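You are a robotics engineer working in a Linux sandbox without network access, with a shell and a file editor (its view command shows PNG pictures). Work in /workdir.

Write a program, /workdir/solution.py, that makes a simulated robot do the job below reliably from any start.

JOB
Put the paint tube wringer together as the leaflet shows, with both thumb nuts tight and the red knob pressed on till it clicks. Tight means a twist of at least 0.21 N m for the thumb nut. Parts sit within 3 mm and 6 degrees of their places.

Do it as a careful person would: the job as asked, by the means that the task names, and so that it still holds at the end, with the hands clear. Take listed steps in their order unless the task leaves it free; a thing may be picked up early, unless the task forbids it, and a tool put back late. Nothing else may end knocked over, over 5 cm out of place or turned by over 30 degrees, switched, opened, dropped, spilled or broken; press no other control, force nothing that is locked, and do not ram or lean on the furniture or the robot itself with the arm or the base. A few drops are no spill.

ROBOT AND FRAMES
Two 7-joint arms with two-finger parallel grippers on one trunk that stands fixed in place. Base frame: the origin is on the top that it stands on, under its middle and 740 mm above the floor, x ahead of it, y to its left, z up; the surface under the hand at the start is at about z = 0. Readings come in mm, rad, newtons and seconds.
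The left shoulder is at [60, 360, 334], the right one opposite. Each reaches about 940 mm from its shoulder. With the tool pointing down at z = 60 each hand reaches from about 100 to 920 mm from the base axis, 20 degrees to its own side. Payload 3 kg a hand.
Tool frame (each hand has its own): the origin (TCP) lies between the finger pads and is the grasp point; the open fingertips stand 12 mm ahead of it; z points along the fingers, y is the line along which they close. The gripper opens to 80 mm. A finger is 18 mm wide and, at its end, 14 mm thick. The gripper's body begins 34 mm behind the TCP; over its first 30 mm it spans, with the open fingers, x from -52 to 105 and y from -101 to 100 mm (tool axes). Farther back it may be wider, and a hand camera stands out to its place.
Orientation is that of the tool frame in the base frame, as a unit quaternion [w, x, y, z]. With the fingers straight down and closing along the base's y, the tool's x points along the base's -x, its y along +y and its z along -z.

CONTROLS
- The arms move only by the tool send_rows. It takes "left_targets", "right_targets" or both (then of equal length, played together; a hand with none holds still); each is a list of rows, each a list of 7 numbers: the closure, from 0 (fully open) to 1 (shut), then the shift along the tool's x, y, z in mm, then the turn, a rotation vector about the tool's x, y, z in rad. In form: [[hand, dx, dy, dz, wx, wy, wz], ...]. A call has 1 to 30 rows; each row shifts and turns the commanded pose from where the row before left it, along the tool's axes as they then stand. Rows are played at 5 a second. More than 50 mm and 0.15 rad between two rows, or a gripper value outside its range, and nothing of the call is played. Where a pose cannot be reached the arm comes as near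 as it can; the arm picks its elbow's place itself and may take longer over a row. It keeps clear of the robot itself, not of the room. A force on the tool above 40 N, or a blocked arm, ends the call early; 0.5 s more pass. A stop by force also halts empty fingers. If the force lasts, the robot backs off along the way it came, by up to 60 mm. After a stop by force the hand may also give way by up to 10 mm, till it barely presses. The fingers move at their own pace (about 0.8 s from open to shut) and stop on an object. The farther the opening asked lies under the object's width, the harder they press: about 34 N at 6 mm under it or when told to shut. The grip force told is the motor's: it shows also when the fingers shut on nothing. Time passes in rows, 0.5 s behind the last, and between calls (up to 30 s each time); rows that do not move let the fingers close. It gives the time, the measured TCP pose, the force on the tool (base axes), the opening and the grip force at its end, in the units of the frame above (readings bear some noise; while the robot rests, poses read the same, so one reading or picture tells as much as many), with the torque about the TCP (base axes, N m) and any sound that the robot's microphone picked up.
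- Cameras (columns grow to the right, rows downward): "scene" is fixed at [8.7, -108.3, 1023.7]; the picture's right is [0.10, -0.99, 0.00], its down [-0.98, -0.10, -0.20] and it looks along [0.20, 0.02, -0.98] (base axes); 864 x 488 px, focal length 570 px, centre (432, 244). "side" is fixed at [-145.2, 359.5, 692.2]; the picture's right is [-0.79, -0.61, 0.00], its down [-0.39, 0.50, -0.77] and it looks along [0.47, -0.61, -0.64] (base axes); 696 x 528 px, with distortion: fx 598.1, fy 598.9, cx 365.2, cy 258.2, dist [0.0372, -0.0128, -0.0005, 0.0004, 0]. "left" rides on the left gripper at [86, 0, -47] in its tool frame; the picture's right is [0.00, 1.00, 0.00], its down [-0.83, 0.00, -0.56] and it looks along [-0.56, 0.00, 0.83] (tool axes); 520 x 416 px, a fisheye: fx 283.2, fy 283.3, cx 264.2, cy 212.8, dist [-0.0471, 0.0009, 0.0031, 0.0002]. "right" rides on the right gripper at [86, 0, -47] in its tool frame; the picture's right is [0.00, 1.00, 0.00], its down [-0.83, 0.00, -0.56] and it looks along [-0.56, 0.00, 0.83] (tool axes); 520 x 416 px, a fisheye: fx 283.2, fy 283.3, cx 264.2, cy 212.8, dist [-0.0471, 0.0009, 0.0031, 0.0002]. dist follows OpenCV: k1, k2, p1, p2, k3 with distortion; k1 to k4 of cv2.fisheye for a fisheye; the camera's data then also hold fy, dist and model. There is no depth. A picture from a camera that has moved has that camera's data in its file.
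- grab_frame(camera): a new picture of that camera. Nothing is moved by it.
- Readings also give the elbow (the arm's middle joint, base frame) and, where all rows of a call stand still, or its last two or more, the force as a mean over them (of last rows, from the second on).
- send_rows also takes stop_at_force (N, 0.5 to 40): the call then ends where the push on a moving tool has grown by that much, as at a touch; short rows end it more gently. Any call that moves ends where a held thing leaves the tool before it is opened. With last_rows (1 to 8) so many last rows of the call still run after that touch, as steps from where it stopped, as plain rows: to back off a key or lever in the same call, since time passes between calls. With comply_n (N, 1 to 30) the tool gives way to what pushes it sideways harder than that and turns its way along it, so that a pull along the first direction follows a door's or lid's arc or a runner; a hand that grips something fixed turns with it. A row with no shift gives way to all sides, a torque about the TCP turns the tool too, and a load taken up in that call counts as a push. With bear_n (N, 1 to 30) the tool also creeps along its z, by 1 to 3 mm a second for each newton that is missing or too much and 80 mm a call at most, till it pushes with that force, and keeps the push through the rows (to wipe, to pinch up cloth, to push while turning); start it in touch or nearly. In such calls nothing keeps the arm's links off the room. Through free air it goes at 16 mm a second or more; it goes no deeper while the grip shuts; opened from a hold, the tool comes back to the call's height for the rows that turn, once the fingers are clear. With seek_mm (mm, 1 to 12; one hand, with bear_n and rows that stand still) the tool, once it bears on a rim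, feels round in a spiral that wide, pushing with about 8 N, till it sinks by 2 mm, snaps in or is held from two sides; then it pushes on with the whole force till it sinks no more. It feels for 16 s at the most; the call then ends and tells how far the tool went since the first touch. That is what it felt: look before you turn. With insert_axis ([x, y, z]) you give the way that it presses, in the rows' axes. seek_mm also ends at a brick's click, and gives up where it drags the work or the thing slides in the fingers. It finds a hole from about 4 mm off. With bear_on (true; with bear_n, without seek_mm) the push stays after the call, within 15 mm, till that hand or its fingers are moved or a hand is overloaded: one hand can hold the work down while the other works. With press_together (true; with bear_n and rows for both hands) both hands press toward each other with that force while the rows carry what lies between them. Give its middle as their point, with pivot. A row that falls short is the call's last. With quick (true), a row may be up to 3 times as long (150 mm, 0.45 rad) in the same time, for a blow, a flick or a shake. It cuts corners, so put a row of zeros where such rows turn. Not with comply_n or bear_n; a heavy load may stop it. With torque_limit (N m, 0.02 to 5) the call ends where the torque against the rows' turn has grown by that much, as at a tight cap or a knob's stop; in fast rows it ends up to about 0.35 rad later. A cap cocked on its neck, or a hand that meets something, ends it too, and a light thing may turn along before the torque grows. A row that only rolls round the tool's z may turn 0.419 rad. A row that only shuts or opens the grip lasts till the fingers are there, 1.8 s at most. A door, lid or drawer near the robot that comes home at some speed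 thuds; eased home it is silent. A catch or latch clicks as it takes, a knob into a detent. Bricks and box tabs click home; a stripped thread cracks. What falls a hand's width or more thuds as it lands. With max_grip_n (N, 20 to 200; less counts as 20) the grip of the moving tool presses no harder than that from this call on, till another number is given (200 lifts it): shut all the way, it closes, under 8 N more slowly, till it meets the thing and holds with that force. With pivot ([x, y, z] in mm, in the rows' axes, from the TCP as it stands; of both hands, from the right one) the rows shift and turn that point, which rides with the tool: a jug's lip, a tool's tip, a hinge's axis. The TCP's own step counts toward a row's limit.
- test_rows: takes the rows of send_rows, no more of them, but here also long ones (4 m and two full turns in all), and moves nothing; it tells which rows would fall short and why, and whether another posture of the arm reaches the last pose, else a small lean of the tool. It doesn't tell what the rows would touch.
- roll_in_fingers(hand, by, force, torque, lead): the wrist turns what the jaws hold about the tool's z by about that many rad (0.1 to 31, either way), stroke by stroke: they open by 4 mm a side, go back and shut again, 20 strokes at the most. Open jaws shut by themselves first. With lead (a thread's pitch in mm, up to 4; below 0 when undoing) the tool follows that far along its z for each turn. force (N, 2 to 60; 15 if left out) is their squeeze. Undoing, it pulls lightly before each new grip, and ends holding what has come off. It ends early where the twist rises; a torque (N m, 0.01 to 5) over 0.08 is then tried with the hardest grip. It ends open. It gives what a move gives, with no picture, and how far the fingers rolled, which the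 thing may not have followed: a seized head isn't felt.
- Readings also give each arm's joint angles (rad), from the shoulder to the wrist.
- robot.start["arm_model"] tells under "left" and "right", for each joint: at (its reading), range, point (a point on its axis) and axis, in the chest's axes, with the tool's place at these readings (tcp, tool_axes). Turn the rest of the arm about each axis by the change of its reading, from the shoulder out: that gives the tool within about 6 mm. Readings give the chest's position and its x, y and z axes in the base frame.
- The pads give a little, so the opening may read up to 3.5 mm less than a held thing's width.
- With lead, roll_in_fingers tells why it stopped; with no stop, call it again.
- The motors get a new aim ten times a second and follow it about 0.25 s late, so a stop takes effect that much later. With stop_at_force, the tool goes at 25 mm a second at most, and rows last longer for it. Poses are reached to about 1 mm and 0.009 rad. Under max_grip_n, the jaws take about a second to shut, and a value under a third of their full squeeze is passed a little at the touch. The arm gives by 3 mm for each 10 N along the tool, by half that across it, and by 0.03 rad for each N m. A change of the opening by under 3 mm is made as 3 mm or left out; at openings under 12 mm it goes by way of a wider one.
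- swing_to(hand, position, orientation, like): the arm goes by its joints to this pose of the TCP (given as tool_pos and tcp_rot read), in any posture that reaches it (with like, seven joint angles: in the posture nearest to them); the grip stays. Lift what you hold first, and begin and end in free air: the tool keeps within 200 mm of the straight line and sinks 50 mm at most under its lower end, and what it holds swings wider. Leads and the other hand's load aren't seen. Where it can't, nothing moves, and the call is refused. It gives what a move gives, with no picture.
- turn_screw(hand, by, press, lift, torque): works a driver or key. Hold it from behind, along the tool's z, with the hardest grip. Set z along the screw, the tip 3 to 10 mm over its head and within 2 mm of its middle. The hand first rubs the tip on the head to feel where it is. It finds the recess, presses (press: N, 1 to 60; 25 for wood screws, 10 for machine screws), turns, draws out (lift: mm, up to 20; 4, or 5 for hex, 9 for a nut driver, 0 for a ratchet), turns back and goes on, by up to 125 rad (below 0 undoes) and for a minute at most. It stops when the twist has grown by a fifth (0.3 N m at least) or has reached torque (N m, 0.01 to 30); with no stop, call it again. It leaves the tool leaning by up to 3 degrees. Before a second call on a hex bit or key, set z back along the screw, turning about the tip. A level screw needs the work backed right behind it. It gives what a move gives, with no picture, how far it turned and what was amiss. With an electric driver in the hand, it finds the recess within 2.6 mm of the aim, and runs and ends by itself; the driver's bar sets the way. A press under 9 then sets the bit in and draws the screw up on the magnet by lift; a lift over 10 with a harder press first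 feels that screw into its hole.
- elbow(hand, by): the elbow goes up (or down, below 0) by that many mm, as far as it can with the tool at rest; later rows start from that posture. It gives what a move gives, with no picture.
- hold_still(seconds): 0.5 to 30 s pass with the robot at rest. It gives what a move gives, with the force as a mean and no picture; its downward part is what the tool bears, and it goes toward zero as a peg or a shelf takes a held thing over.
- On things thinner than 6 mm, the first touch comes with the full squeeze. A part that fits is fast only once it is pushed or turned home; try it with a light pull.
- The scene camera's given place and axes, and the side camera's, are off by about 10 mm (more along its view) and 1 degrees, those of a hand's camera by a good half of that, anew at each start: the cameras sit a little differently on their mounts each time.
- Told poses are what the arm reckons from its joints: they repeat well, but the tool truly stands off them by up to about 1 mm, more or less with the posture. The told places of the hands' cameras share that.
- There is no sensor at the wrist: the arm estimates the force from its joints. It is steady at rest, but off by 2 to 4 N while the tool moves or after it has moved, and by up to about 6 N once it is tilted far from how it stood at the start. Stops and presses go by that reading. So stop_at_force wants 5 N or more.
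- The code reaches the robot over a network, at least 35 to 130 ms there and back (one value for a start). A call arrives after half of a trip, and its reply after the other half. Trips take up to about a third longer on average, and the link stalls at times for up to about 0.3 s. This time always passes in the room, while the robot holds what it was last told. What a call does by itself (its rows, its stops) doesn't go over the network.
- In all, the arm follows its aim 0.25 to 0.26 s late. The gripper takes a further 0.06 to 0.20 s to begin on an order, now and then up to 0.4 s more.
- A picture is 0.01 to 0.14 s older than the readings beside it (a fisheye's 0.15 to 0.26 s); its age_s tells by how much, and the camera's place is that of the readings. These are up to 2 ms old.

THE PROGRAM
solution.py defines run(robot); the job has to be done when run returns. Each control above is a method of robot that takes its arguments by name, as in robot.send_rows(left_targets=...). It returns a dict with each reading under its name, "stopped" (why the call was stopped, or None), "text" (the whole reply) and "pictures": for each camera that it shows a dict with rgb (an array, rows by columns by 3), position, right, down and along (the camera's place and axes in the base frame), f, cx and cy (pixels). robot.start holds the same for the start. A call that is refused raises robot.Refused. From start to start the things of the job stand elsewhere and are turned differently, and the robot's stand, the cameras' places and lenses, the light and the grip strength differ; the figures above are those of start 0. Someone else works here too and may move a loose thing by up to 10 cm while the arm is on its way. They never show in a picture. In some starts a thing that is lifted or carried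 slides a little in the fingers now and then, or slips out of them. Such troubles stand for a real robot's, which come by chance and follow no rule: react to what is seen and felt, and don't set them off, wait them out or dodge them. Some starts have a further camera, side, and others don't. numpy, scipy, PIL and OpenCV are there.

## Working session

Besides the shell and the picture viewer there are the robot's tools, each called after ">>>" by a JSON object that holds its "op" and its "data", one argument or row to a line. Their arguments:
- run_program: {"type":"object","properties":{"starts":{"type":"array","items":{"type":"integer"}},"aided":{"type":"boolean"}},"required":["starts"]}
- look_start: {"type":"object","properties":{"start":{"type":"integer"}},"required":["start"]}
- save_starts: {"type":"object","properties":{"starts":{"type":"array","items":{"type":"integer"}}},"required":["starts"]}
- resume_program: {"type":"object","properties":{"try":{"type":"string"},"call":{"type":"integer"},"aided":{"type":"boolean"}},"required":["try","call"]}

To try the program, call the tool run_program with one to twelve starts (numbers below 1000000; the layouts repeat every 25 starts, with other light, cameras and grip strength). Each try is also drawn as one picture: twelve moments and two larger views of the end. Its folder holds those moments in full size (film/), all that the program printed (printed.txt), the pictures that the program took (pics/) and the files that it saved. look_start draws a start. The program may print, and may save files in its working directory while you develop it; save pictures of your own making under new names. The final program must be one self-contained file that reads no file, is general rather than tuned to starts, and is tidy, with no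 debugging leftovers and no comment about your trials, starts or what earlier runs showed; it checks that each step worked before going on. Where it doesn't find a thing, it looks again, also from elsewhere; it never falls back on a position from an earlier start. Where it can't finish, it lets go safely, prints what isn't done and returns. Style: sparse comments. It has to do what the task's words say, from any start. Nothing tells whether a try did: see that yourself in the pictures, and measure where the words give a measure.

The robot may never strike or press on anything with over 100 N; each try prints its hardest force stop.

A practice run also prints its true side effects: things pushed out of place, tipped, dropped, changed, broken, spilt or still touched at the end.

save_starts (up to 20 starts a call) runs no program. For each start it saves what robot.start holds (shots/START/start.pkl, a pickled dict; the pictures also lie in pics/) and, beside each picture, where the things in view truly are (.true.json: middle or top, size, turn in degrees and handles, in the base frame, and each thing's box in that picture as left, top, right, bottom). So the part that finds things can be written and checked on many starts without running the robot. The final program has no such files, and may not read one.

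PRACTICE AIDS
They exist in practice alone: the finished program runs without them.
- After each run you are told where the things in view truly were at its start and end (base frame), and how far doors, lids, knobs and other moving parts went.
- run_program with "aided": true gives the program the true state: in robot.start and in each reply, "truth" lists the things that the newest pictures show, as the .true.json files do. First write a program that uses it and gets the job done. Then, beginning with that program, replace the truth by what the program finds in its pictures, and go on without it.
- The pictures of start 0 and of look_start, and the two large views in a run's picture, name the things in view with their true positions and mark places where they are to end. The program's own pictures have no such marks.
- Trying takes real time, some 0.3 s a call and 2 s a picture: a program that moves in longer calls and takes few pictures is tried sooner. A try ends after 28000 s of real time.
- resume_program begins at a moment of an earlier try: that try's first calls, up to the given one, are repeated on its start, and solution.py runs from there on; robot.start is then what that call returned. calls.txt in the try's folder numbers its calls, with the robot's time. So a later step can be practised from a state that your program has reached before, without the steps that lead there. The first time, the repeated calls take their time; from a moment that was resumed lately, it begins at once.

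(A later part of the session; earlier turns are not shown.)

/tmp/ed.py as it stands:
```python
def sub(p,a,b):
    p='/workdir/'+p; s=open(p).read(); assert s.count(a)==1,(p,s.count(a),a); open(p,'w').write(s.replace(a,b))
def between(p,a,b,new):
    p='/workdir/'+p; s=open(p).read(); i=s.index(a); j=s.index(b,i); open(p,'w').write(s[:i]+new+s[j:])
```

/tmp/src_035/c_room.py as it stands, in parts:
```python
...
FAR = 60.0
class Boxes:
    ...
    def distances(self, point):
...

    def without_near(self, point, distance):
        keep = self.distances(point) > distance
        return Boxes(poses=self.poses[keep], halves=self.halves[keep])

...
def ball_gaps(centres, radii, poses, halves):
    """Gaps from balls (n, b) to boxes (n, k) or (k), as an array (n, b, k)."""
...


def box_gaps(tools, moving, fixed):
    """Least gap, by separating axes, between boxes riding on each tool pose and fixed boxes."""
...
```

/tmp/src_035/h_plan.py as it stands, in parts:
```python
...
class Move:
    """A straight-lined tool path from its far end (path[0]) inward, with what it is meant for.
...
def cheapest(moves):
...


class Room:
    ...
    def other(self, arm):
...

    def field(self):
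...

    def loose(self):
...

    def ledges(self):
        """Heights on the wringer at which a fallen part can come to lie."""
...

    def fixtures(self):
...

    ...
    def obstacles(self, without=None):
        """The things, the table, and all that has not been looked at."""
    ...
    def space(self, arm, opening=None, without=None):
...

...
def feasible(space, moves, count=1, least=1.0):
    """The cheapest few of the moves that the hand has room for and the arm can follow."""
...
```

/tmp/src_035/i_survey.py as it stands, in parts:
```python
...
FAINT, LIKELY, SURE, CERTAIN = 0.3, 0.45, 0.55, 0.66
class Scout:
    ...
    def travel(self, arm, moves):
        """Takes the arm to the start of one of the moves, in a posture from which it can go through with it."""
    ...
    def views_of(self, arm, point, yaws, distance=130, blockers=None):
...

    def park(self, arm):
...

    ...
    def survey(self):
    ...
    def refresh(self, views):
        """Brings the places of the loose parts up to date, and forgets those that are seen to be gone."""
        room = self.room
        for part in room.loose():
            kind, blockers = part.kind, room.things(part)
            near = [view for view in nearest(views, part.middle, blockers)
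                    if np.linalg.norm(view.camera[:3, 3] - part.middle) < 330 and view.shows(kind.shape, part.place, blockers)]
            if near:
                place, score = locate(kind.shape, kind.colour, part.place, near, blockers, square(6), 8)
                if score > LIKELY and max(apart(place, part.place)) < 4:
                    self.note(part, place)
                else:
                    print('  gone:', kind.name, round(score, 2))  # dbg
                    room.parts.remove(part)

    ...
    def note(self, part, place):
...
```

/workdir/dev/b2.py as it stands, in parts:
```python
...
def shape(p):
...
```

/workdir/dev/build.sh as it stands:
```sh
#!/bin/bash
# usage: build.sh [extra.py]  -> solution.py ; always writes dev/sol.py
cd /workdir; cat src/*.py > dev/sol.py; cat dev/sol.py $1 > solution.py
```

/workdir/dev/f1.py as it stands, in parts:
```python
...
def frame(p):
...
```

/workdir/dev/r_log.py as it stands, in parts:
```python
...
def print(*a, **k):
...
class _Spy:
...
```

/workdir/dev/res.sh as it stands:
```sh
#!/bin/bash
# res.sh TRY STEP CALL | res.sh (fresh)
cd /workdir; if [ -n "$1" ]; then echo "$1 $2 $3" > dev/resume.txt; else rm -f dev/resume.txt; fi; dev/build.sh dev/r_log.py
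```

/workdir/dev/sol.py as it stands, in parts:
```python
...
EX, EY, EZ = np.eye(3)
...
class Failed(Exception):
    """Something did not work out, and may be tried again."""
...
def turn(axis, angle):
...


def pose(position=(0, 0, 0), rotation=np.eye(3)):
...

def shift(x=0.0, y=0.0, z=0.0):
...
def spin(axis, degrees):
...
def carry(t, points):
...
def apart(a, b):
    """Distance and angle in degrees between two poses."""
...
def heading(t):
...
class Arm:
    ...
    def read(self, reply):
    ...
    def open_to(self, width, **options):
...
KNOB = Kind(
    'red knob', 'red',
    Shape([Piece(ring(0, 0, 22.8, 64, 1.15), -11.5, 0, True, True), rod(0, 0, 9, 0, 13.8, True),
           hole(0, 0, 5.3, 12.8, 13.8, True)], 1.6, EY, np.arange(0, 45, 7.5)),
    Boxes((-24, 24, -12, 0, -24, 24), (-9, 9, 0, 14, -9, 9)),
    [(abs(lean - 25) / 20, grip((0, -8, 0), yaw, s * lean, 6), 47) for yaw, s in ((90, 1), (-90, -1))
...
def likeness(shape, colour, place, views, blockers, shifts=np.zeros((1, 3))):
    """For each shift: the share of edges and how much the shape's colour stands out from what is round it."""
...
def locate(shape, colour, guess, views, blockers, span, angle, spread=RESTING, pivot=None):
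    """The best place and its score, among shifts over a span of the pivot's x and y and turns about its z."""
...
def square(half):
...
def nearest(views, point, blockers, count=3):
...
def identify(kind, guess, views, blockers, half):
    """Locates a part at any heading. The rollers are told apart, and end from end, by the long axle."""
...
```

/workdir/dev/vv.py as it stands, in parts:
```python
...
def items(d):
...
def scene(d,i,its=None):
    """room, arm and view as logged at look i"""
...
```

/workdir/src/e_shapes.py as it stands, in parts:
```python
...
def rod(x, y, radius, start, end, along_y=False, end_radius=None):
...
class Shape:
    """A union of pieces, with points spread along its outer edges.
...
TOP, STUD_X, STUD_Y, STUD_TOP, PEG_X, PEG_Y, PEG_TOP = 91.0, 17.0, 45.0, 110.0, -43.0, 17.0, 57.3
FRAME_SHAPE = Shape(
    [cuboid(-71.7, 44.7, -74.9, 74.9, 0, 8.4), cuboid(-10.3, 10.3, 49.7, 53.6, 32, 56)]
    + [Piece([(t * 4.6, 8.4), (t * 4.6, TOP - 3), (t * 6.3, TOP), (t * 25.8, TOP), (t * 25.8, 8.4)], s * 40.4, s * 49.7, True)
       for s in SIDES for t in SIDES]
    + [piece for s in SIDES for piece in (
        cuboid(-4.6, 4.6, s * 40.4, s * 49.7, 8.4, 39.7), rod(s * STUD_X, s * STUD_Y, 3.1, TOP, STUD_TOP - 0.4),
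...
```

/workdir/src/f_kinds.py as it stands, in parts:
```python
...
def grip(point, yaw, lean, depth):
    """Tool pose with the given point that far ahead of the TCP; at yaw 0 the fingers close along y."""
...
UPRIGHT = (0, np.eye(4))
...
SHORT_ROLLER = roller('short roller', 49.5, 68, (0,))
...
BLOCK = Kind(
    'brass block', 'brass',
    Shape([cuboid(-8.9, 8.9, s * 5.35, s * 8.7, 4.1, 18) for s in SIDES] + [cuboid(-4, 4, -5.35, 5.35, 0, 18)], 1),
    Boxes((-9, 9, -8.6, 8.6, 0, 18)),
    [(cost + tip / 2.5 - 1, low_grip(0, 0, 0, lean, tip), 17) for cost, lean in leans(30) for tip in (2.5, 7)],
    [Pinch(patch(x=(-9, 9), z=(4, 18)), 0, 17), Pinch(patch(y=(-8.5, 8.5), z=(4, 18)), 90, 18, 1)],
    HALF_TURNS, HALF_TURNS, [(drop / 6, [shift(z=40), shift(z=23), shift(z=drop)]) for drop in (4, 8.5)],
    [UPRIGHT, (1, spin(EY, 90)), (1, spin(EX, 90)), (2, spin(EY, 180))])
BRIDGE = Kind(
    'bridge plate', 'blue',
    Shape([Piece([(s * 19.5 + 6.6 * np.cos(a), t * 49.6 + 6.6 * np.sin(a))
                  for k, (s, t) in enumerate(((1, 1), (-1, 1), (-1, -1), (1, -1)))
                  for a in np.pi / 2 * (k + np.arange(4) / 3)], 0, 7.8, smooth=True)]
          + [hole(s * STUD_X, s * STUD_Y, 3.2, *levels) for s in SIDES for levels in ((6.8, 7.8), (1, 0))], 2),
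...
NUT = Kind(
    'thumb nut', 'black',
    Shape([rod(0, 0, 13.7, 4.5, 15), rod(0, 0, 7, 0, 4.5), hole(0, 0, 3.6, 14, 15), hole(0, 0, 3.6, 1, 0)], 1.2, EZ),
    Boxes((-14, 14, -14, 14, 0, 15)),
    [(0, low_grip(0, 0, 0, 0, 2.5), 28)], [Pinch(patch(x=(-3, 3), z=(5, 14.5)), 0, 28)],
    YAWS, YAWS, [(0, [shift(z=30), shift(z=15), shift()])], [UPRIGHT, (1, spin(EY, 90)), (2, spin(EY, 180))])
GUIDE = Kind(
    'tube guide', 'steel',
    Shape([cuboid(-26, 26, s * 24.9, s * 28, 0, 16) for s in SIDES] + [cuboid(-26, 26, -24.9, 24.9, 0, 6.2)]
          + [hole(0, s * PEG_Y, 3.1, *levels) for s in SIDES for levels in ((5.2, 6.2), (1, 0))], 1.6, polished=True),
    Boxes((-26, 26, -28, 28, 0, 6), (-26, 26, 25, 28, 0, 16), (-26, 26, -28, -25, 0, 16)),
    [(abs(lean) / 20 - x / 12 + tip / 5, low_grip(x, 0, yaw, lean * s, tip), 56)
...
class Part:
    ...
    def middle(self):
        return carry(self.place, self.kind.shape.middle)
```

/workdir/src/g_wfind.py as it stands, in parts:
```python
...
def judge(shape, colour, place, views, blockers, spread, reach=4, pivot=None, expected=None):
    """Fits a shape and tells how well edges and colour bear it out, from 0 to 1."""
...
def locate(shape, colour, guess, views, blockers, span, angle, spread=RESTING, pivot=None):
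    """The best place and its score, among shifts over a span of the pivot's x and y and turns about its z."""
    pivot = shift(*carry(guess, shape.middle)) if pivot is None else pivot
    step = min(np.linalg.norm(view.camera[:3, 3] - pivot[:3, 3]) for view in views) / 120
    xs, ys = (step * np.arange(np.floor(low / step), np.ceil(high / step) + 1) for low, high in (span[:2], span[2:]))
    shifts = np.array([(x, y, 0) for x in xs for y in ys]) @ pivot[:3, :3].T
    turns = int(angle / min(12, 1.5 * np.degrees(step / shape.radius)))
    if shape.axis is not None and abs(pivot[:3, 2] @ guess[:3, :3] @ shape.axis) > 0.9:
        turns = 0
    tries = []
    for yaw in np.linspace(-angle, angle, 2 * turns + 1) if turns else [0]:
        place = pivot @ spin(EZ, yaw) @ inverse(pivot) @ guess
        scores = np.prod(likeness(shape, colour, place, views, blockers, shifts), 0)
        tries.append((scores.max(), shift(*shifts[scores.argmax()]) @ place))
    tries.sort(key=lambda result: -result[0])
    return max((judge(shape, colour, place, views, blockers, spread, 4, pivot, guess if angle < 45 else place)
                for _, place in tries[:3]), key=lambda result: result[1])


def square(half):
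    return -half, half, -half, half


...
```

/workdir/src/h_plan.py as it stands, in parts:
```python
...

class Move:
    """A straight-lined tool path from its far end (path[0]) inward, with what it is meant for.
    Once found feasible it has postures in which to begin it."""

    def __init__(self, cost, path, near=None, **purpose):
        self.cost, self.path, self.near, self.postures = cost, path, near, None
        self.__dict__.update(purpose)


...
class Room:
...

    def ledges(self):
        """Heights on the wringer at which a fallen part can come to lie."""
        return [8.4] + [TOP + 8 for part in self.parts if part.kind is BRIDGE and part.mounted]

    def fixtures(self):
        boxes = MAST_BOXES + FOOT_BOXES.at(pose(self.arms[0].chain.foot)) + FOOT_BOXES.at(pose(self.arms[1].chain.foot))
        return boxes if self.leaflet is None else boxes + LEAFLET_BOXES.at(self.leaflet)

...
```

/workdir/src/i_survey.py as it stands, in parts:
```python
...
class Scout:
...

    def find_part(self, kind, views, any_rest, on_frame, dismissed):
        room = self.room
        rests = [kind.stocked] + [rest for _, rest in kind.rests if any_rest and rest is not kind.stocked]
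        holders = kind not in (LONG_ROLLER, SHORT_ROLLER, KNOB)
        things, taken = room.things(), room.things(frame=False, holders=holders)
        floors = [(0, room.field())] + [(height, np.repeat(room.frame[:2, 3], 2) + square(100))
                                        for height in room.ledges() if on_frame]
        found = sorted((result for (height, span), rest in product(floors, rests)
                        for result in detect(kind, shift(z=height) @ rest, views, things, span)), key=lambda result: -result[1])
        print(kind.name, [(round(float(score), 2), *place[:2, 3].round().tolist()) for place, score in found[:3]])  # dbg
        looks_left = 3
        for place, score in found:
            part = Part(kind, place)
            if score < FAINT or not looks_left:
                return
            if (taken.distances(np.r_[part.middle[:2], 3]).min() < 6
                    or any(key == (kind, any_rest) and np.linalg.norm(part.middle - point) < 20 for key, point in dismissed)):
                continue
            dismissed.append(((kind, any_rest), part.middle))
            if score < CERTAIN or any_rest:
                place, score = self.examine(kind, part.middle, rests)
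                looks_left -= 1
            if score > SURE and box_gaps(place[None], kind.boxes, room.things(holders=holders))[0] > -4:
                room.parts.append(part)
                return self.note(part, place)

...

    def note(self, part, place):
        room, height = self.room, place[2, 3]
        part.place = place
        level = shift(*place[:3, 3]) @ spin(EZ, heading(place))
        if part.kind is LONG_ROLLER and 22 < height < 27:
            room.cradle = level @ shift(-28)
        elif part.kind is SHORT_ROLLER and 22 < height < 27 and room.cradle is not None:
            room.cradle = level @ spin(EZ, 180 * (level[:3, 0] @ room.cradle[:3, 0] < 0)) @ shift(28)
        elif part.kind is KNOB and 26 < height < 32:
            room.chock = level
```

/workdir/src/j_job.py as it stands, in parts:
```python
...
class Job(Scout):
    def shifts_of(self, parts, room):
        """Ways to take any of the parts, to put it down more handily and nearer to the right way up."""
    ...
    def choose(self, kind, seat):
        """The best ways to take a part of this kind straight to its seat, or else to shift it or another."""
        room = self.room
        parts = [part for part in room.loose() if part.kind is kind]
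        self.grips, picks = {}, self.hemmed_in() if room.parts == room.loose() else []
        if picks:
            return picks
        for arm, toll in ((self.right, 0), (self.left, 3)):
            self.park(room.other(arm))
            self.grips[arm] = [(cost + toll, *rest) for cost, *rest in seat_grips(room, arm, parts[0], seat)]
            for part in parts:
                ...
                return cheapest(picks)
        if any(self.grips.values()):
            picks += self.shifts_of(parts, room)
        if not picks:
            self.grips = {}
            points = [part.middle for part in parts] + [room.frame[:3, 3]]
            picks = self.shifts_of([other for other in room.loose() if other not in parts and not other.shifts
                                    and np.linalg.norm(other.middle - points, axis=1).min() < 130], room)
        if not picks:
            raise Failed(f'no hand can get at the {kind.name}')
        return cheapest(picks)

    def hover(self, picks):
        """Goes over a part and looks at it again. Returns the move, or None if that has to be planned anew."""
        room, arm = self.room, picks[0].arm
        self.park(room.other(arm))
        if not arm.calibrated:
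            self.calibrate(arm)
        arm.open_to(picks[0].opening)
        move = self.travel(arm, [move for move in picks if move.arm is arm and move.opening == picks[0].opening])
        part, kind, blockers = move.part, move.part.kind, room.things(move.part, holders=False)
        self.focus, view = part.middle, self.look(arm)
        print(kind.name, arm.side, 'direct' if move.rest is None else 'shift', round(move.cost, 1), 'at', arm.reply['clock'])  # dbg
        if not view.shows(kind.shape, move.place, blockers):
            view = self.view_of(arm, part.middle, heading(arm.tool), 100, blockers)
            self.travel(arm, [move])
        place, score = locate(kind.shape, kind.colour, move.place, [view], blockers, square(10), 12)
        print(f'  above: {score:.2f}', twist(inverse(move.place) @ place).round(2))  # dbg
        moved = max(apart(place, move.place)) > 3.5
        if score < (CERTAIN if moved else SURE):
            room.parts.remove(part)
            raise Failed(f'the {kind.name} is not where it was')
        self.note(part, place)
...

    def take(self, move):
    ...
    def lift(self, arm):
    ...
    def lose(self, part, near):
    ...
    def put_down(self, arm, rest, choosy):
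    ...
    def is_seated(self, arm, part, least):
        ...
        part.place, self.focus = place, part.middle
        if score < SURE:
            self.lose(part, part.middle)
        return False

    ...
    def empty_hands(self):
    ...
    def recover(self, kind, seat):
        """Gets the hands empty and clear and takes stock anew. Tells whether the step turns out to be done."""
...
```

View /workdir/out/a.png

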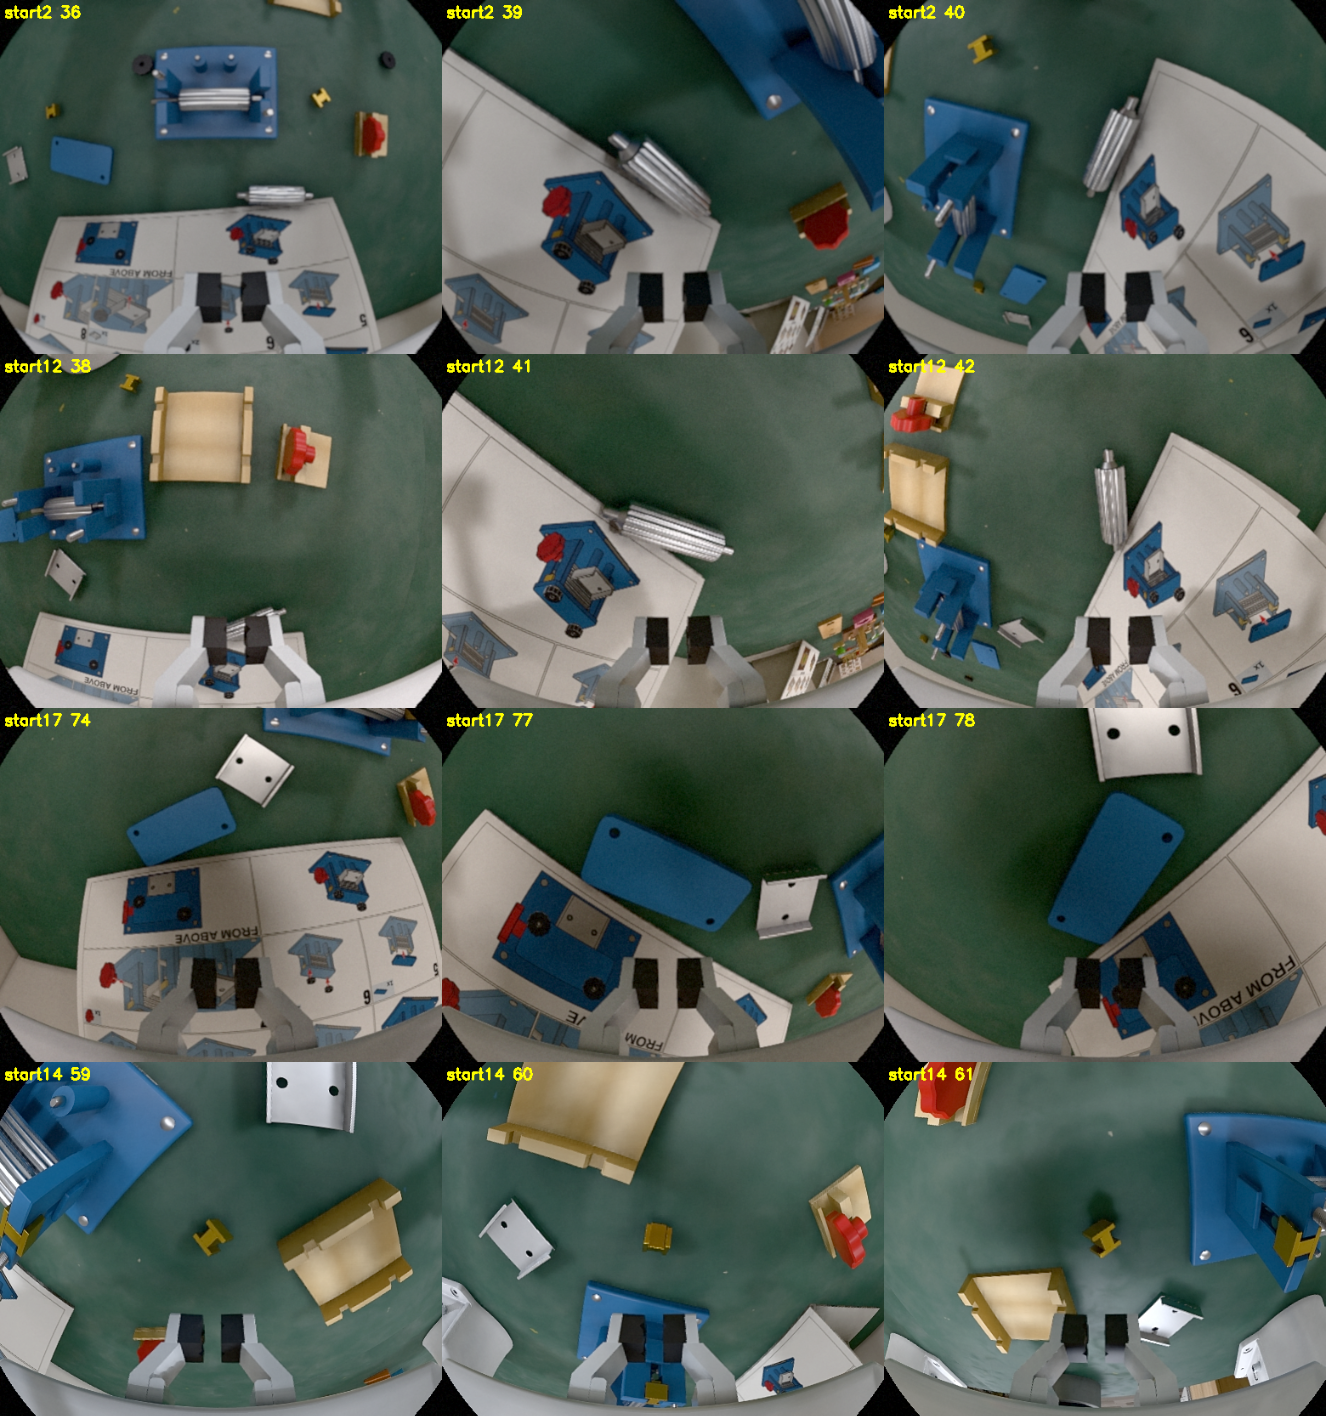

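```bash
cd /workdir; python3 - <<'E'
import sys; sys.path.insert(0,'/tmp')
from ed import *
sub('src/f_kinds.py',"    [UPRIGHT, (1, spin(EY, 90)), (1, spin(EX, 90)), (2, spin(EY, 180))])\nBRIDGE","    [UPRIGHT, (1, spin(EY, 90)), (1, spin(EX, 90)), (1, spin(EY, 37)), (1, spin(EX, 50)), (2, spin(EY, 180))])\nBRIDGE")
sub('src/c_room.py','''    def without_near(self''','''    def contain(self, points):
        return ball_gaps(points[None], 0, self.poses, self.halves)[0].min(1) == 0

    def without_near(self''')
sub('src/f_kinds.py','''        return carry(self.place, self.kind.shape.middle)
''','''        return carry(self.place, self.kind.shape.middle)

    def overlaps(self, boxes):
        return boxes.contain(carry(self.place, self.kind.shape.inner)).mean() > 0.15
''')
between('src/h_plan.py',"    def ledges(self):","    def fixtures(self):",'''    def ledges(self):
        """Raised places on which a fallen part can come to lie: (height, middle)."""
        base = carry(self.frame, FRAME_SHAPE.middle)[:2]
        return ([(8.4, base)] + [(TOP + 8, base) for part in self.parts if part.kind is BRIDGE and part.mounted]
                + [(6, cradle[:2, 3]) for cradle in [self.cradle] if cradle is not None])

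''')
with open('src/h_plan.py','a') as f: f.write('''def drag_moves(room, arm, part):
    """Ways to draw a part out into the open with the shut fingertips on its top."""
    kind, things, moves = part.kind, room.obstacles(part).without_near(part.middle * [1, 1, 0] - 10 * EZ, 1), []
    top = np.r_[part.middle[:2], carry(part.place, kind.shape.corners)[:, 2].max()]
    for way in turn(EZ, np.radians(np.arange(0, 360, 20))) @ EX:
        gaps = box_gaps(pose(np.outer(np.linspace(0, DRAG, 6), way)) @ part.place, kind.boxes, things)
        if gaps.min() > min(gaps[0], 0) - 1:
            for yaw, lean in product(range(0, 360, 30), (0, 15, -15, 30, -30)):
                tool = grip(top - 4 * way, yaw, lean, 12)
                moves.append(Move((FAR - gaps[1:].mean()) / 2 + abs(lean) / 15, [shift(z=35) @ tool, tool, pose(DRAG * way) @ tool],
                                  arm.q, arm=arm, part=part))
    return feasible(room.space(arm, 0, part), moves, 3)


''')
sub('src/h_plan.py',"class Move:","DRAG = 70.0\n\n\nclass Move:")
p='src/i_survey.py'
sub(p,'''        floors = [(0, room.field())] + [(height, np.repeat(room.frame[:2, 3], 2) + square(100))
                                        for height in room.ledges() if on_frame]
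''','''        floors = [(0, room.field())] + [(height, np.repeat(middle, 2) + square(100))
                                        for height, middle in room.ledges() if raised]
''')
sub(p,"any_rest, on_frame, dismissed","any_rest, raised, dismissed")
sub(p,'''        things, taken = room.things(), room.things(frame=False, holders=holders)
''','''        things, taken = room.things(), room.things(frame=False, holders=holders and not any_rest)
''')
between(p,"            if (taken.distances(","    def note(self",'''            if part.overlaps(taken) or any(key == (kind, any_rest) and np.linalg.norm(part.middle - point) < 20
                                           for key, point in dismissed):
                continue
            dismissed.append(((kind, any_rest), part.middle))
            if score < CERTAIN or any_rest:
                part.place, score = self.examine(kind, part.middle, rests)
                looks_left -= 1
            if score > SURE and not part.overlaps(room.things(holders=holders)):
                room.parts.append(part)
                return self.note(part, part.place)

    def examine(self, kind, point, rests):
        """Looks closely from three sides to tell in which rest, and where exactly, a part lies."""
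        room = self.room
        views, blockers = self.views_of(self.right, point, (50, -70, 170), 85), room.things(holders=False)
        heights = [0] + [height for height, middle in room.ledges() if np.abs(point[:2] - middle).max() < 80]
        results = [identify(kind, shift(*(point - carry(rest, kind.shape.middle))[:2], height) @ rest, views, blockers, 13)
                   for height, rest in product(heights, rests)]
        print('  examined', [round(float(score), 2) for _, score in results])  # dbg
        return max(results, key=lambda result: result[1])

''')
p='src/j_job.py'
between(p,"        if any(self.grips.values()):\n            picks += self.shifts_of","    def hover(self",'''        if any(self.grips.values()):
            picks += self.shifts_of(parts, room)
            if not picks:
                self.draw_out(parts[0])
        if not picks:
            self.grips = {}
            points = [part.middle for part in parts] + [room.frame[:3, 3]]
            picks = self.shifts_of([other for other in room.loose() if other not in parts and not other.shifts
                                    and np.linalg.norm(other.middle - points, axis=1).min() < 130], room)
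        if not picks:
            raise Failed(f'no hand can get at the {kind.name}')
        return cheapest(picks)

    def draw_out(self, part):
        """Draws a part that cannot be gripped where it lies out into the open, if there is a way."""
        for arm in self.room.arms:
            self.park(self.room.other(arm))
            moves = drag_moves(self.room, arm, part)
            if moves:
                arm.open_to(0)
                above, touch, end = self.travel(arm, moves).path
                arm.way_out.append(above)
                arm.move(shift(z=-min(14, part.middle[2] + 2)) @ touch, speed=25, stop_at_force=6)
                print('  drag from', (arm.tool - touch)[:3, 3].round(1), (end - touch)[:3, 3].round(), arm.force)  # dbg
                arm.move(pose((end - touch)[:3, 3]) @ arm.tool, speed=25, bear_n=8)
                print('  drag to', (arm.tool - end)[:3, 3].round(1), arm.force, arm.reply['stopped'])  # dbg
                arm.way_out[-1] = shift(z=45) @ arm.tool
                self.lose(part, (part.middle + end[:3, 3]) / 2)
                raise Failed(f'the {part.kind.name} had to be drawn into the open')

''')
sub(p,'''        if score < SURE:
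            self.lose(part, part.middle)
        return False''','''        if score < SURE or (place - seated)[:3, 3] @ pivot[:3, 1] < -3:
            self.lose(part, part.middle)
        return False''')
E
cat > dev/r_d.py <<'E'
def run(robot):
    np.set_printoptions(suppress=True)
    job = Job(_Spy(robot)); job.survey(); room = job.room
    def truth(kind):
        return [(t['centre'], t['yaw'], t['tilt']) for t in robot.grab_frame(camera='right')['truth'] if t['name'].split()[-1] in kind.name or kind is BLOCK and 'block' in t['name']]
    p = next(p for p in room.parts if p.kind is SHORT_ROLLER)
    job.grips = {}
    move = None
    while move is None: move = job.hover(job.shifts_of([p], room))
    job.take(move); job.lift(move.arm); job.put_down(move.arm, move.rest, False)
    for kind in (SHORT_ROLLER, BRIDGE, GUIDE, BLOCK, NUT):
        p = next(p for p in room.parts if p.kind is kind); _b.print(kind.name, p.middle.round(), round(heading(p.place)))
        try: job.draw_out(p); _b.print('no way')
        except Failed as e:
            job.empty_hands(); _b.print(truth(kind)); job.recover(kind, shift(z=500))
E
rm dev/sabotage.txt; cat dev/r_log.py dev/r_d.py > /tmp/x.py; dev/build.sh /tmp/x.py
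```

```text
(no output)
```

>>> {"op": "run_program", "data": {
  "starts": [3],
  "aided": true
}}

```text
start 3: the program ran to its end; ended at 544 s after 259 calls; force stops 1, the hardest at 40 N; side effects: none; picture: runs/037_start3/film.png
truly, at the start (base frame, mm): long axle roller middle [265.0, -81.0, 24.0], turned 13.0 degrees; short axle roller middle [208.0, -84.0, 24.0], turned 13.0 degrees; brass pressure block middle [126.0, -226.0, 9.0], turned 28.0 degrees; brass pressure block middle [191.0, -490.0, 9.0], turned -132.0 degrees; bridge plate middle [334.0, -407.0, 4.0], turned -100.0 degrees; tube guide middle [398.0, -283.0, 8.0], turned 71.0 degrees; thumb nut middle [454.0, -533.0, 8.0], turned -48.0 degrees; thumb nut middle [362.0, -671.0, 8.0], turned -37.0 degrees; red hand knob middle [374.0, -51.0, 29.0], turned 96.0 degrees; wringer leaflet middle [572.0, -220.0, 133.0], turned -82.0 degrees; wheel chock middle [373.0, -38.0, 12.0], turned -84.0 degrees
truly, at the end (base frame, mm): long axle roller middle [265.0, -81.0, 24.0], turned 12.0 degrees; short axle roller middle [215.0, 64.0, 12.0], turned -29.0 degrees; brass pressure block middle [111.0, -164.0, 9.0], turned 28.0 degrees; brass pressure block middle [191.0, -490.0, 9.0], turned -132.0 degrees; bridge plate middle [322.0, -474.0, 4.0], turned -100.0 degrees; tube guide middle [433.0, -342.0, 8.0], turned 71.0 degrees; thumb nut middle [454.0, -533.0, 8.0], turned -48.0 degrees; thumb nut middle [374.0, -672.0, 8.0], turned -37.0 degrees; red hand knob middle [374.0, -51.0, 29.0], turned 96.0 degrees; pink mold half middle [306.0, 508.0, 13.0], turned -87.0 degrees; mold board middle [310.0, 680.0, 45.0], turned -90.0 degrees; blue mold half middle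 [216.0, 508.0, 10.0], turned -87.0 degrees; pressure plate middle [399.0, 455.0, 5.0], turned -92.0 degrees; wooden wedge middle [255.0, 428.0, 8.0], turned -87.0 degrees
short roller [252.  79.  12.] -30
[([265.0, -81.0, 24.0], 12.0, 90), ([215.0, 64.0, 12.0], -29.0, 90)]
bridge plate [ 335. -407.    4.] 170
[([322.0, -474.0, 4.0], -100.0, 0), ([399.0, 455.0, 5.0], -92.0, 0)]
tube guide [ 397. -283.    8.] -19
[([433.0, -342.0, 8.0], 71.0, 0)]
brass block [ 125. -227.    9.] 118
[([111.0, -164.0, 9.0], 28.0, 0), ([191.0, -490.0, 9.0], -132.0, 0)]
thumb nut [ 362. -671.    7.] 0
[([454.0, -533.0, 8.0], -48.0, 0), ([374.0, -672.0, 8.0], -37.0, 0)]
```

```bash
cd /workdir; grep -A30 "short roller right" runs/037_start3/out.txt | cut -c1-200
```

```text
#10 short roller right shift 11.7 at 107.1
  above: 0.84 [ 0.67 -0.37 -0.3   0.    0.    0.  ]
#11   down: 0.79 [-0.38 -0.34  1.46 -0.01  0.   -0.01]
#12   in hand: 0.87/0.87 [-0.1  0.3  0.1] [-0.1  0.2 -0.3]  put down [-0.4 -0.   1. ] [250.  79.  12.]
#13   lies: 0.78 [ 1.5   1.4   0.02 -0.   -0.    0.  ]
  drag from [ 0.4 -0.3 -0. ] [-70.   0.   0.] [ 0.6 -0.5 -2.4]
  drag to [  0.7   0.8 -10.8] [ 0.6  0.  -2. ] None
[recover call 84] #14 #15 #16   gone: red knob 0.9
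short roller [(0.85, 215.0, 64.0), (0.64, 66.0, -280.0), (0.63, 215.0, 63.0)]
#17 #18 #19   examined [0.52, 0.8]
red knob [(0.9, 377.0, -64.0)]
  drag from [ 0.4 -0.3  0.5] [-12. -69.   0.] [ 0.   1.  -1.4]
  drag to [0.  1.9 0.6] [2.3 4.  8. ] None
[recover call 120] #20 #21 #22 bridge plate [(0.95, 321.0, -474.0), (0.87, 321.0, -474.0), (0.58, 501.0, -348.0)]
#23 #24 #25   examined [0.91, 0.26, 0.85]
  drag from [ 0.1  0.2 -9.9] [ 35. -61.   0.] [ 1.9  0.9 -2.4]
  drag to [ 0.   1.6 -9.8] [1.5 3.5 7.4] None
[recover call 156] #26 #27 #28 tube guide [(0.87, 432.0, -342.0), (0.76, 432.0, -342.0), (0.7, 127.0, -413.0)]
#29 #30 #31   examined [0.79, 0.36, 0.25, 0.65]
  drag from [ 0.1 -0.3  3.1] [-12.  69.   0.] [2.7 1.  0.3]
  drag to [ 0.  -2.2  2.6] [ 5.  -3.2  8.4] None
[recover call 190] #32 #33 #34 brass block [(0.82, 110.0, -163.0), (0.74, 110.0, -164.0), (0.69, 106.0, -156.0)]
#35 #36 #37   examined [0.85, 0.71, 0.66, 0.58, 0.52, 0.66]
  drag from [0.7 0.3 0.2] [70.  0.  0.] [ 1.8 -0.6 -1.3]
  drag to [-57.2  -0.5   0.1] [ 1.3 -0.4  0.4] stopped in row 5 (right hand): the force on the tool passed its limit at 40 N (the readings are from after the stop); the commanded pose is now the measu
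[recover call 230] #38 #39 #40 thumb nut [(0.89, 373.0, -672.0), (0.68, 452.0, -322.0), (0.68, 373.0, -672.0)]
#41 #42 #43   examined [0.78, 0.51, 0.48]
```

```bash
cd /workdir; dev/res.sh; cd dev; cat > k4.py <<'E'
from vv import *
import sys,re
flip=shift(y=-11.5)@spin(EZ,180)
HUB=Shape([rod(0,0,9,3,13.8,True)],1.2,EY)
for d in sys.argv[1:]:
    txt=open(f'../runs/{d}/out.txt').read(); its=items(d)
    m=re.findall(r'#(\d+) red knob \w+ \w+ [\d.]+ at',txt)
    sets=[list(range(10))]+[[int(i)] for i in m[-1:]]+[[int(i)+1] for i in m[-1:]]
    out=[]
    for I in sets:
        room,A,v=scene(d,max(I[-1],10),its); p=[p for k,p in room.truth if k is KNOB]
        if not p: continue
        if len(I)>1: p=[p for k,p in scene(d,0,its)[0].truth+scene(d,2,its)[0].truth+scene(d,3,its)[0].truth if k is KNOB]
        views=[]
        for i in I: v=scene(d,i,its)[2]; v.arm=A; views.append(v)
        room.parts=[x for x in room.parts if x.kind is not KNOB]; room.chock=None
        bl=room.things(holders=False); near=nearest(views,p[0][:3,3],bl)
        r=[locate(KNOB.shape,'red',g,near,bl,square(6),12) for g in (p[0],p[0]@flip)]
        h=[likeness(HUB,'red',pl,near,bl) for pl,_ in r]
        out.append(f'{r[0][1]:.2f}/{r[1][1]:.2f} hub e {h[0][0][0]:.2f}/{h[1][0][0]:.2f} c {h[0][1][0]:.2f}/{h[1][1][0]:.2f}')
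    print(d,' | '.join(out))
E
python3 k4.py $(ls ../runs | grep -E "^034|^032_start(2|3|5|14|16)$")
```

```text
032_start14 0.84/0.73 hub e 0.31/0.14 c 0.50/0.50 | 0.67/0.55 hub e 0.62/0.11 c 0.87/0.30 | 0.70/0.62 hub e 0.59/0.17 c 0.58/0.57
032_start16 0.82/0.74 hub e 0.44/0.36 c 0.63/0.04 | 0.82/0.63 hub e 0.57/0.34 c 0.88/0.00 | 0.70/0.58 hub e 0.63/0.10 c 0.88/0.20
032_start2 0.76/0.66 hub e 0.30/0.13 c 0.50/0.35 | 0.62/0.51 hub e 0.56/0.07 c 0.87/0.29 | 0.74/0.68 hub e 0.55/0.18 c 0.56/0.42
032_start3 0.79/0.70 hub e 0.34/0.17 c 0.54/0.34 | 0.68/0.56 hub e 0.57/0.09 c 0.87/0.29 | 0.65/0.58 hub e 0.61/0.26 c 0.58/0.48
032_start5 0.81/0.69 hub e 0.36/0.19 c 0.55/0.39 | 0.67/0.51 hub e 0.58/0.12 c 0.75/0.29 | 0.61/0.56 hub e 0.58/0.22 c 0.59/0.53
034_start15 0.74/0.64 hub e 0.44/0.26 c 0.66/0.18 | 0.44/0.38 hub e 0.32/0.26 c 0.41/0.10 | 0.47/0.49 hub e 0.21/0.22 c 0.63/0.53
034_start17 0.71/0.64 hub e 0.48/0.29 c 0.69/0.10 | 0.46/0.52 hub e 0.26/0.25 c 0.55/0.64 | 0.53/0.56 hub e 0.27/0.31 c 0.56/0.54
034_start19 0.78/0.70 hub e 0.48/0.25 c 0.60/0.11 | 0.68/0.61 hub e 0.56/0.18 c 0.83/0.52 | 0.62/0.57 hub e 0.35/0.23 c 0.67/0.14
034_start20 0.80/0.69 hub e 0.33/0.18 c 0.55/0.36 | 0.60/0.49 hub e 0.58/0.08 c 0.75/0.29 | 0.45/0.46 hub e 0.29/0.15 c 0.40/0.52
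034_start21 0.77/0.72 hub e 0.38/0.29 c 0.56/0.16 | 0.67/0.56 hub e 0.60/0.11 c 0.85/0.29 | 0.71/0.68 hub e 0.57/0.22 c 0.56/0.44
034_start22 0.69/0.59 hub e 0.48/0.31 c 0.74/0.00 | 0.37/0.43 hub e 0.22/0.31 c 0.21/0.60 | 0.48/0.46 hub e 0.20/0.29 c 0.53/0.64
034_start23 0.83/0.73 hub e 0.31/0.20 c 0.49/0.28 | 0.67/0.56 hub e 0.62/0.04 c 0.87/0.30 | 0.64/0.59 hub e 0.62/0.25 c 0.58/0.55
034_start24 0.75/0.66 hub e 0.43/0.31 c 0.62/0.06 | 0.65/0.56 hub e 0.59/0.17 c 0.77/0.44 | 0.79/0.73 hub e 0.58/0.21 c 0.56/0.42
034_start4 0.77/0.63 hub e 0.50/0.26 c 0.62/0.25 | 0.66/0.57 hub e 0.59/0.14 c 0.89/0.20 | 0.71/0.62 hub e 0.60/0.15 c 0.84/0.58
034_start8 0.66/0.60 hub e 0.47/0.28 c 0.63/0.08 | 0.48/0.42 hub e 0.36/0.26 c 0.28/0.29 | 0.58/0.60 hub e 0.30/0.24 c 0.46/0.60
```

```bash
cd /workdir; for s in 15 17 22 8 20; do grep -A8 "step 8" runs/034_start$s/out.txt | cut -c1-200; done
```

```text
[step 8 call 502 cpu 82] #66 red knob right shift 14.8 at 1093.5
  above: 0.67 [-0.62 -0.93  0.05  0.    0.    0.01]
#67   down: 0.57 [-0.2   0.86  0.78 -0.    0.   -0.02]
#68   in hand: 0.75/0.84 [-0.6 -1.8  0.8] [ 0.  -2.   1.3]  put down [ 0.3  0.2 -1. ] [ 325. -144.   24.]
#69   lies: 0.73 [-6.41 -1.62 -0.16  0.   -0.   -0.21]
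#70 red knob right direct 1.2 at 1130.7
  above: 0.73 [-0.99  1.07 -0.11 -0.01 -0.    0.05]
#71   down: 0.67 [ 0.58 -0.63 -0.04 -0.02 -0.    0.04]
#72   in hand: 0.82/0.83 [-0.   0.4  0.5] [-0.  -0.6  0.1]  frame: 0.98 [ 0.3 -0.4  0.4]
[step 8 call 508 cpu 78] #66 red knob right shift 15.5 at 1086.0
  above: 0.66 [-0.79  1.08 -0.18 -0.   -0.    0.02]
#67   down: 0.55 [ 0.04  0.41 -0.14 -0.   -0.   -0.02]
#68   in hand: 0.69/0.72  in hand: 0.69/0.75 [0.5 1.  0.6] [ 0.   0.1 -0. ]  put down [-0.3  0.3 -1.3] [350. -94.  24.]
#69   lies: 0.70 [-0.3   0.68 -0.1   0.    0.    0.12]
#70 red knob right direct 0.8 at 1124.8
  above: 0.72 [ 0.71 -1.07  0.05 -0.    0.    0.07]
#71 red knob right direct 0.8 at 1128.6
  above: 0.68 [-0.09 -0.    0.04 -0.   -0.   -0.01]
[step 8 call 461 cpu 101] #57 red knob right shift 15.1 at 1056.4
  above: 0.73 [-0.06  0.97  0.18 -0.   -0.   -0.02]
#58   down: 0.52 [-0.42 -0.2  -0.03  0.01  0.    0.02]
#59   in hand: 0.87/0.88 [-0.9 -0.5  0.1] [-0. -1. -0.]  put down [ 1.  -0.8 -0.3] [ 375. -323.   24.]
#60   lies: 0.70 [-1.55 -1.07  0.01 -0.    0.    0.02]
#61 red knob right direct 0.5 at 1105.1
  above: 0.69 [-0.14  0.64  0.04 -0.    0.   -0.  ]
#62   down: 0.64 [-0.03  0.27  0.69 -0.01  0.   -0.02]
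#63   in hand: 0.88/0.87 [-0.2 -0.8  0.2] [ 0.1 -1.1 -0.1]  frame: 0.91 [ 0.9 -0.6  0.3]
[step 8 call 526 cpu 123] #70 red knob right shift 14.4 at 1184.3
  above: 0.68 [-1.33 -0.94  0.07 -0.    0.   -0.05]
#71   down: 0.68 [0.22 0.39 1.25 0.01 0.   0.03]
#72   in hand: 0.90/0.89 [-0.7 -0.4  0.2] [ 0.  -0.3  0.1]  put down [0.3 0.5 0.6] [425. -21.  24.]
#73   lies: 0.69 [ 2.37  0.59  0.2  -0.   -0.   -0.  ]
#74 red knob right direct 0.7 at 1230.2
  above: 0.66 [ 0.61 -0.36  0.02  0.    0.    0.05]
#75   down: 0.65 [-0.01  0.5   0.96 -0.01  0.   -0.04]
#76   in hand: 0.88/0.88 [-0.1  0.9 -0.1] [-0.  -1.1  0. ]  frame: 0.89 [ 0.1  0.1 -0. ]
[step 8 call 602 cpu 93] #85 red knob right direct 3.5 at 1171.7
  above: 0.66 [ 1.   -5.87  0.11  0.   -0.   -0.09]
#86 red knob right direct 3.5 at 1175.5
  above: 0.60 [-0.33 -0.07  0.09  0.   -0.   -0.01]
#87   down: 0.77 [-0.13  0.59  2.16 -0.01 -0.    0.01]
R #88   in hand: 0.92/0.93 [-0.5  0.3 -0.9] [-0.  -1.2  0.1]  frame: 0.55 [ 0.7 -0.4  0.2]
#89   in hand: 0.86/0.87 [-0.8  0.4 -0.8] [-0.  -2.2  0. ]  frame: 0.00 [ 0. -0.  0.]
  touch: [ 0.1 -4.1 -0.7] [ 0.2 -1.1 -0.1]
< snap @638>   press: [-1.  -1.6  1.4] [ 0.  -2.6 -1.1] True heard: snap | stopped in row 10 (right hand): it sank and bears again, or is held from two sides; the commanded pose is now the measured on
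```

```bash
cd /workdir; python3 - <<'E'
import sys; sys.path.insert(0,'/tmp')
from ed import *
between('src/g_wfind.py',"    tries.sort(key=lambda result: -result[0])\n    return max((judge","\n\ndef square(",'''    places = [place for _, place in sorted(tries, key=lambda result: -result[0])]
    end_for_end = [place for place in places if apart(place, places[0])[1] > 150]
    return max((judge(shape, colour, place, views, blockers, spread, 4, pivot, guess if angle < 45 else place)
                for place in places[:3] + end_for_end[:1]), key=lambda result: result[1])
''')
sub('src/i_survey.py','''                if score > LIKELY and max(apart(place, part.place)) < 4:
''','''                if score > (LIKELY if max(apart(place, part.place)) < 4 else CERTAIN):
''')
sub('src/j_job.py',"speed=25, bear_n=8)","speed=25, bear_n=8, stop_at_force=15)")
E
echo "{i:['swing'] for i in range(9)}" > dev/sabotage.txt; dev/res.sh
```

```text
(no output)
```

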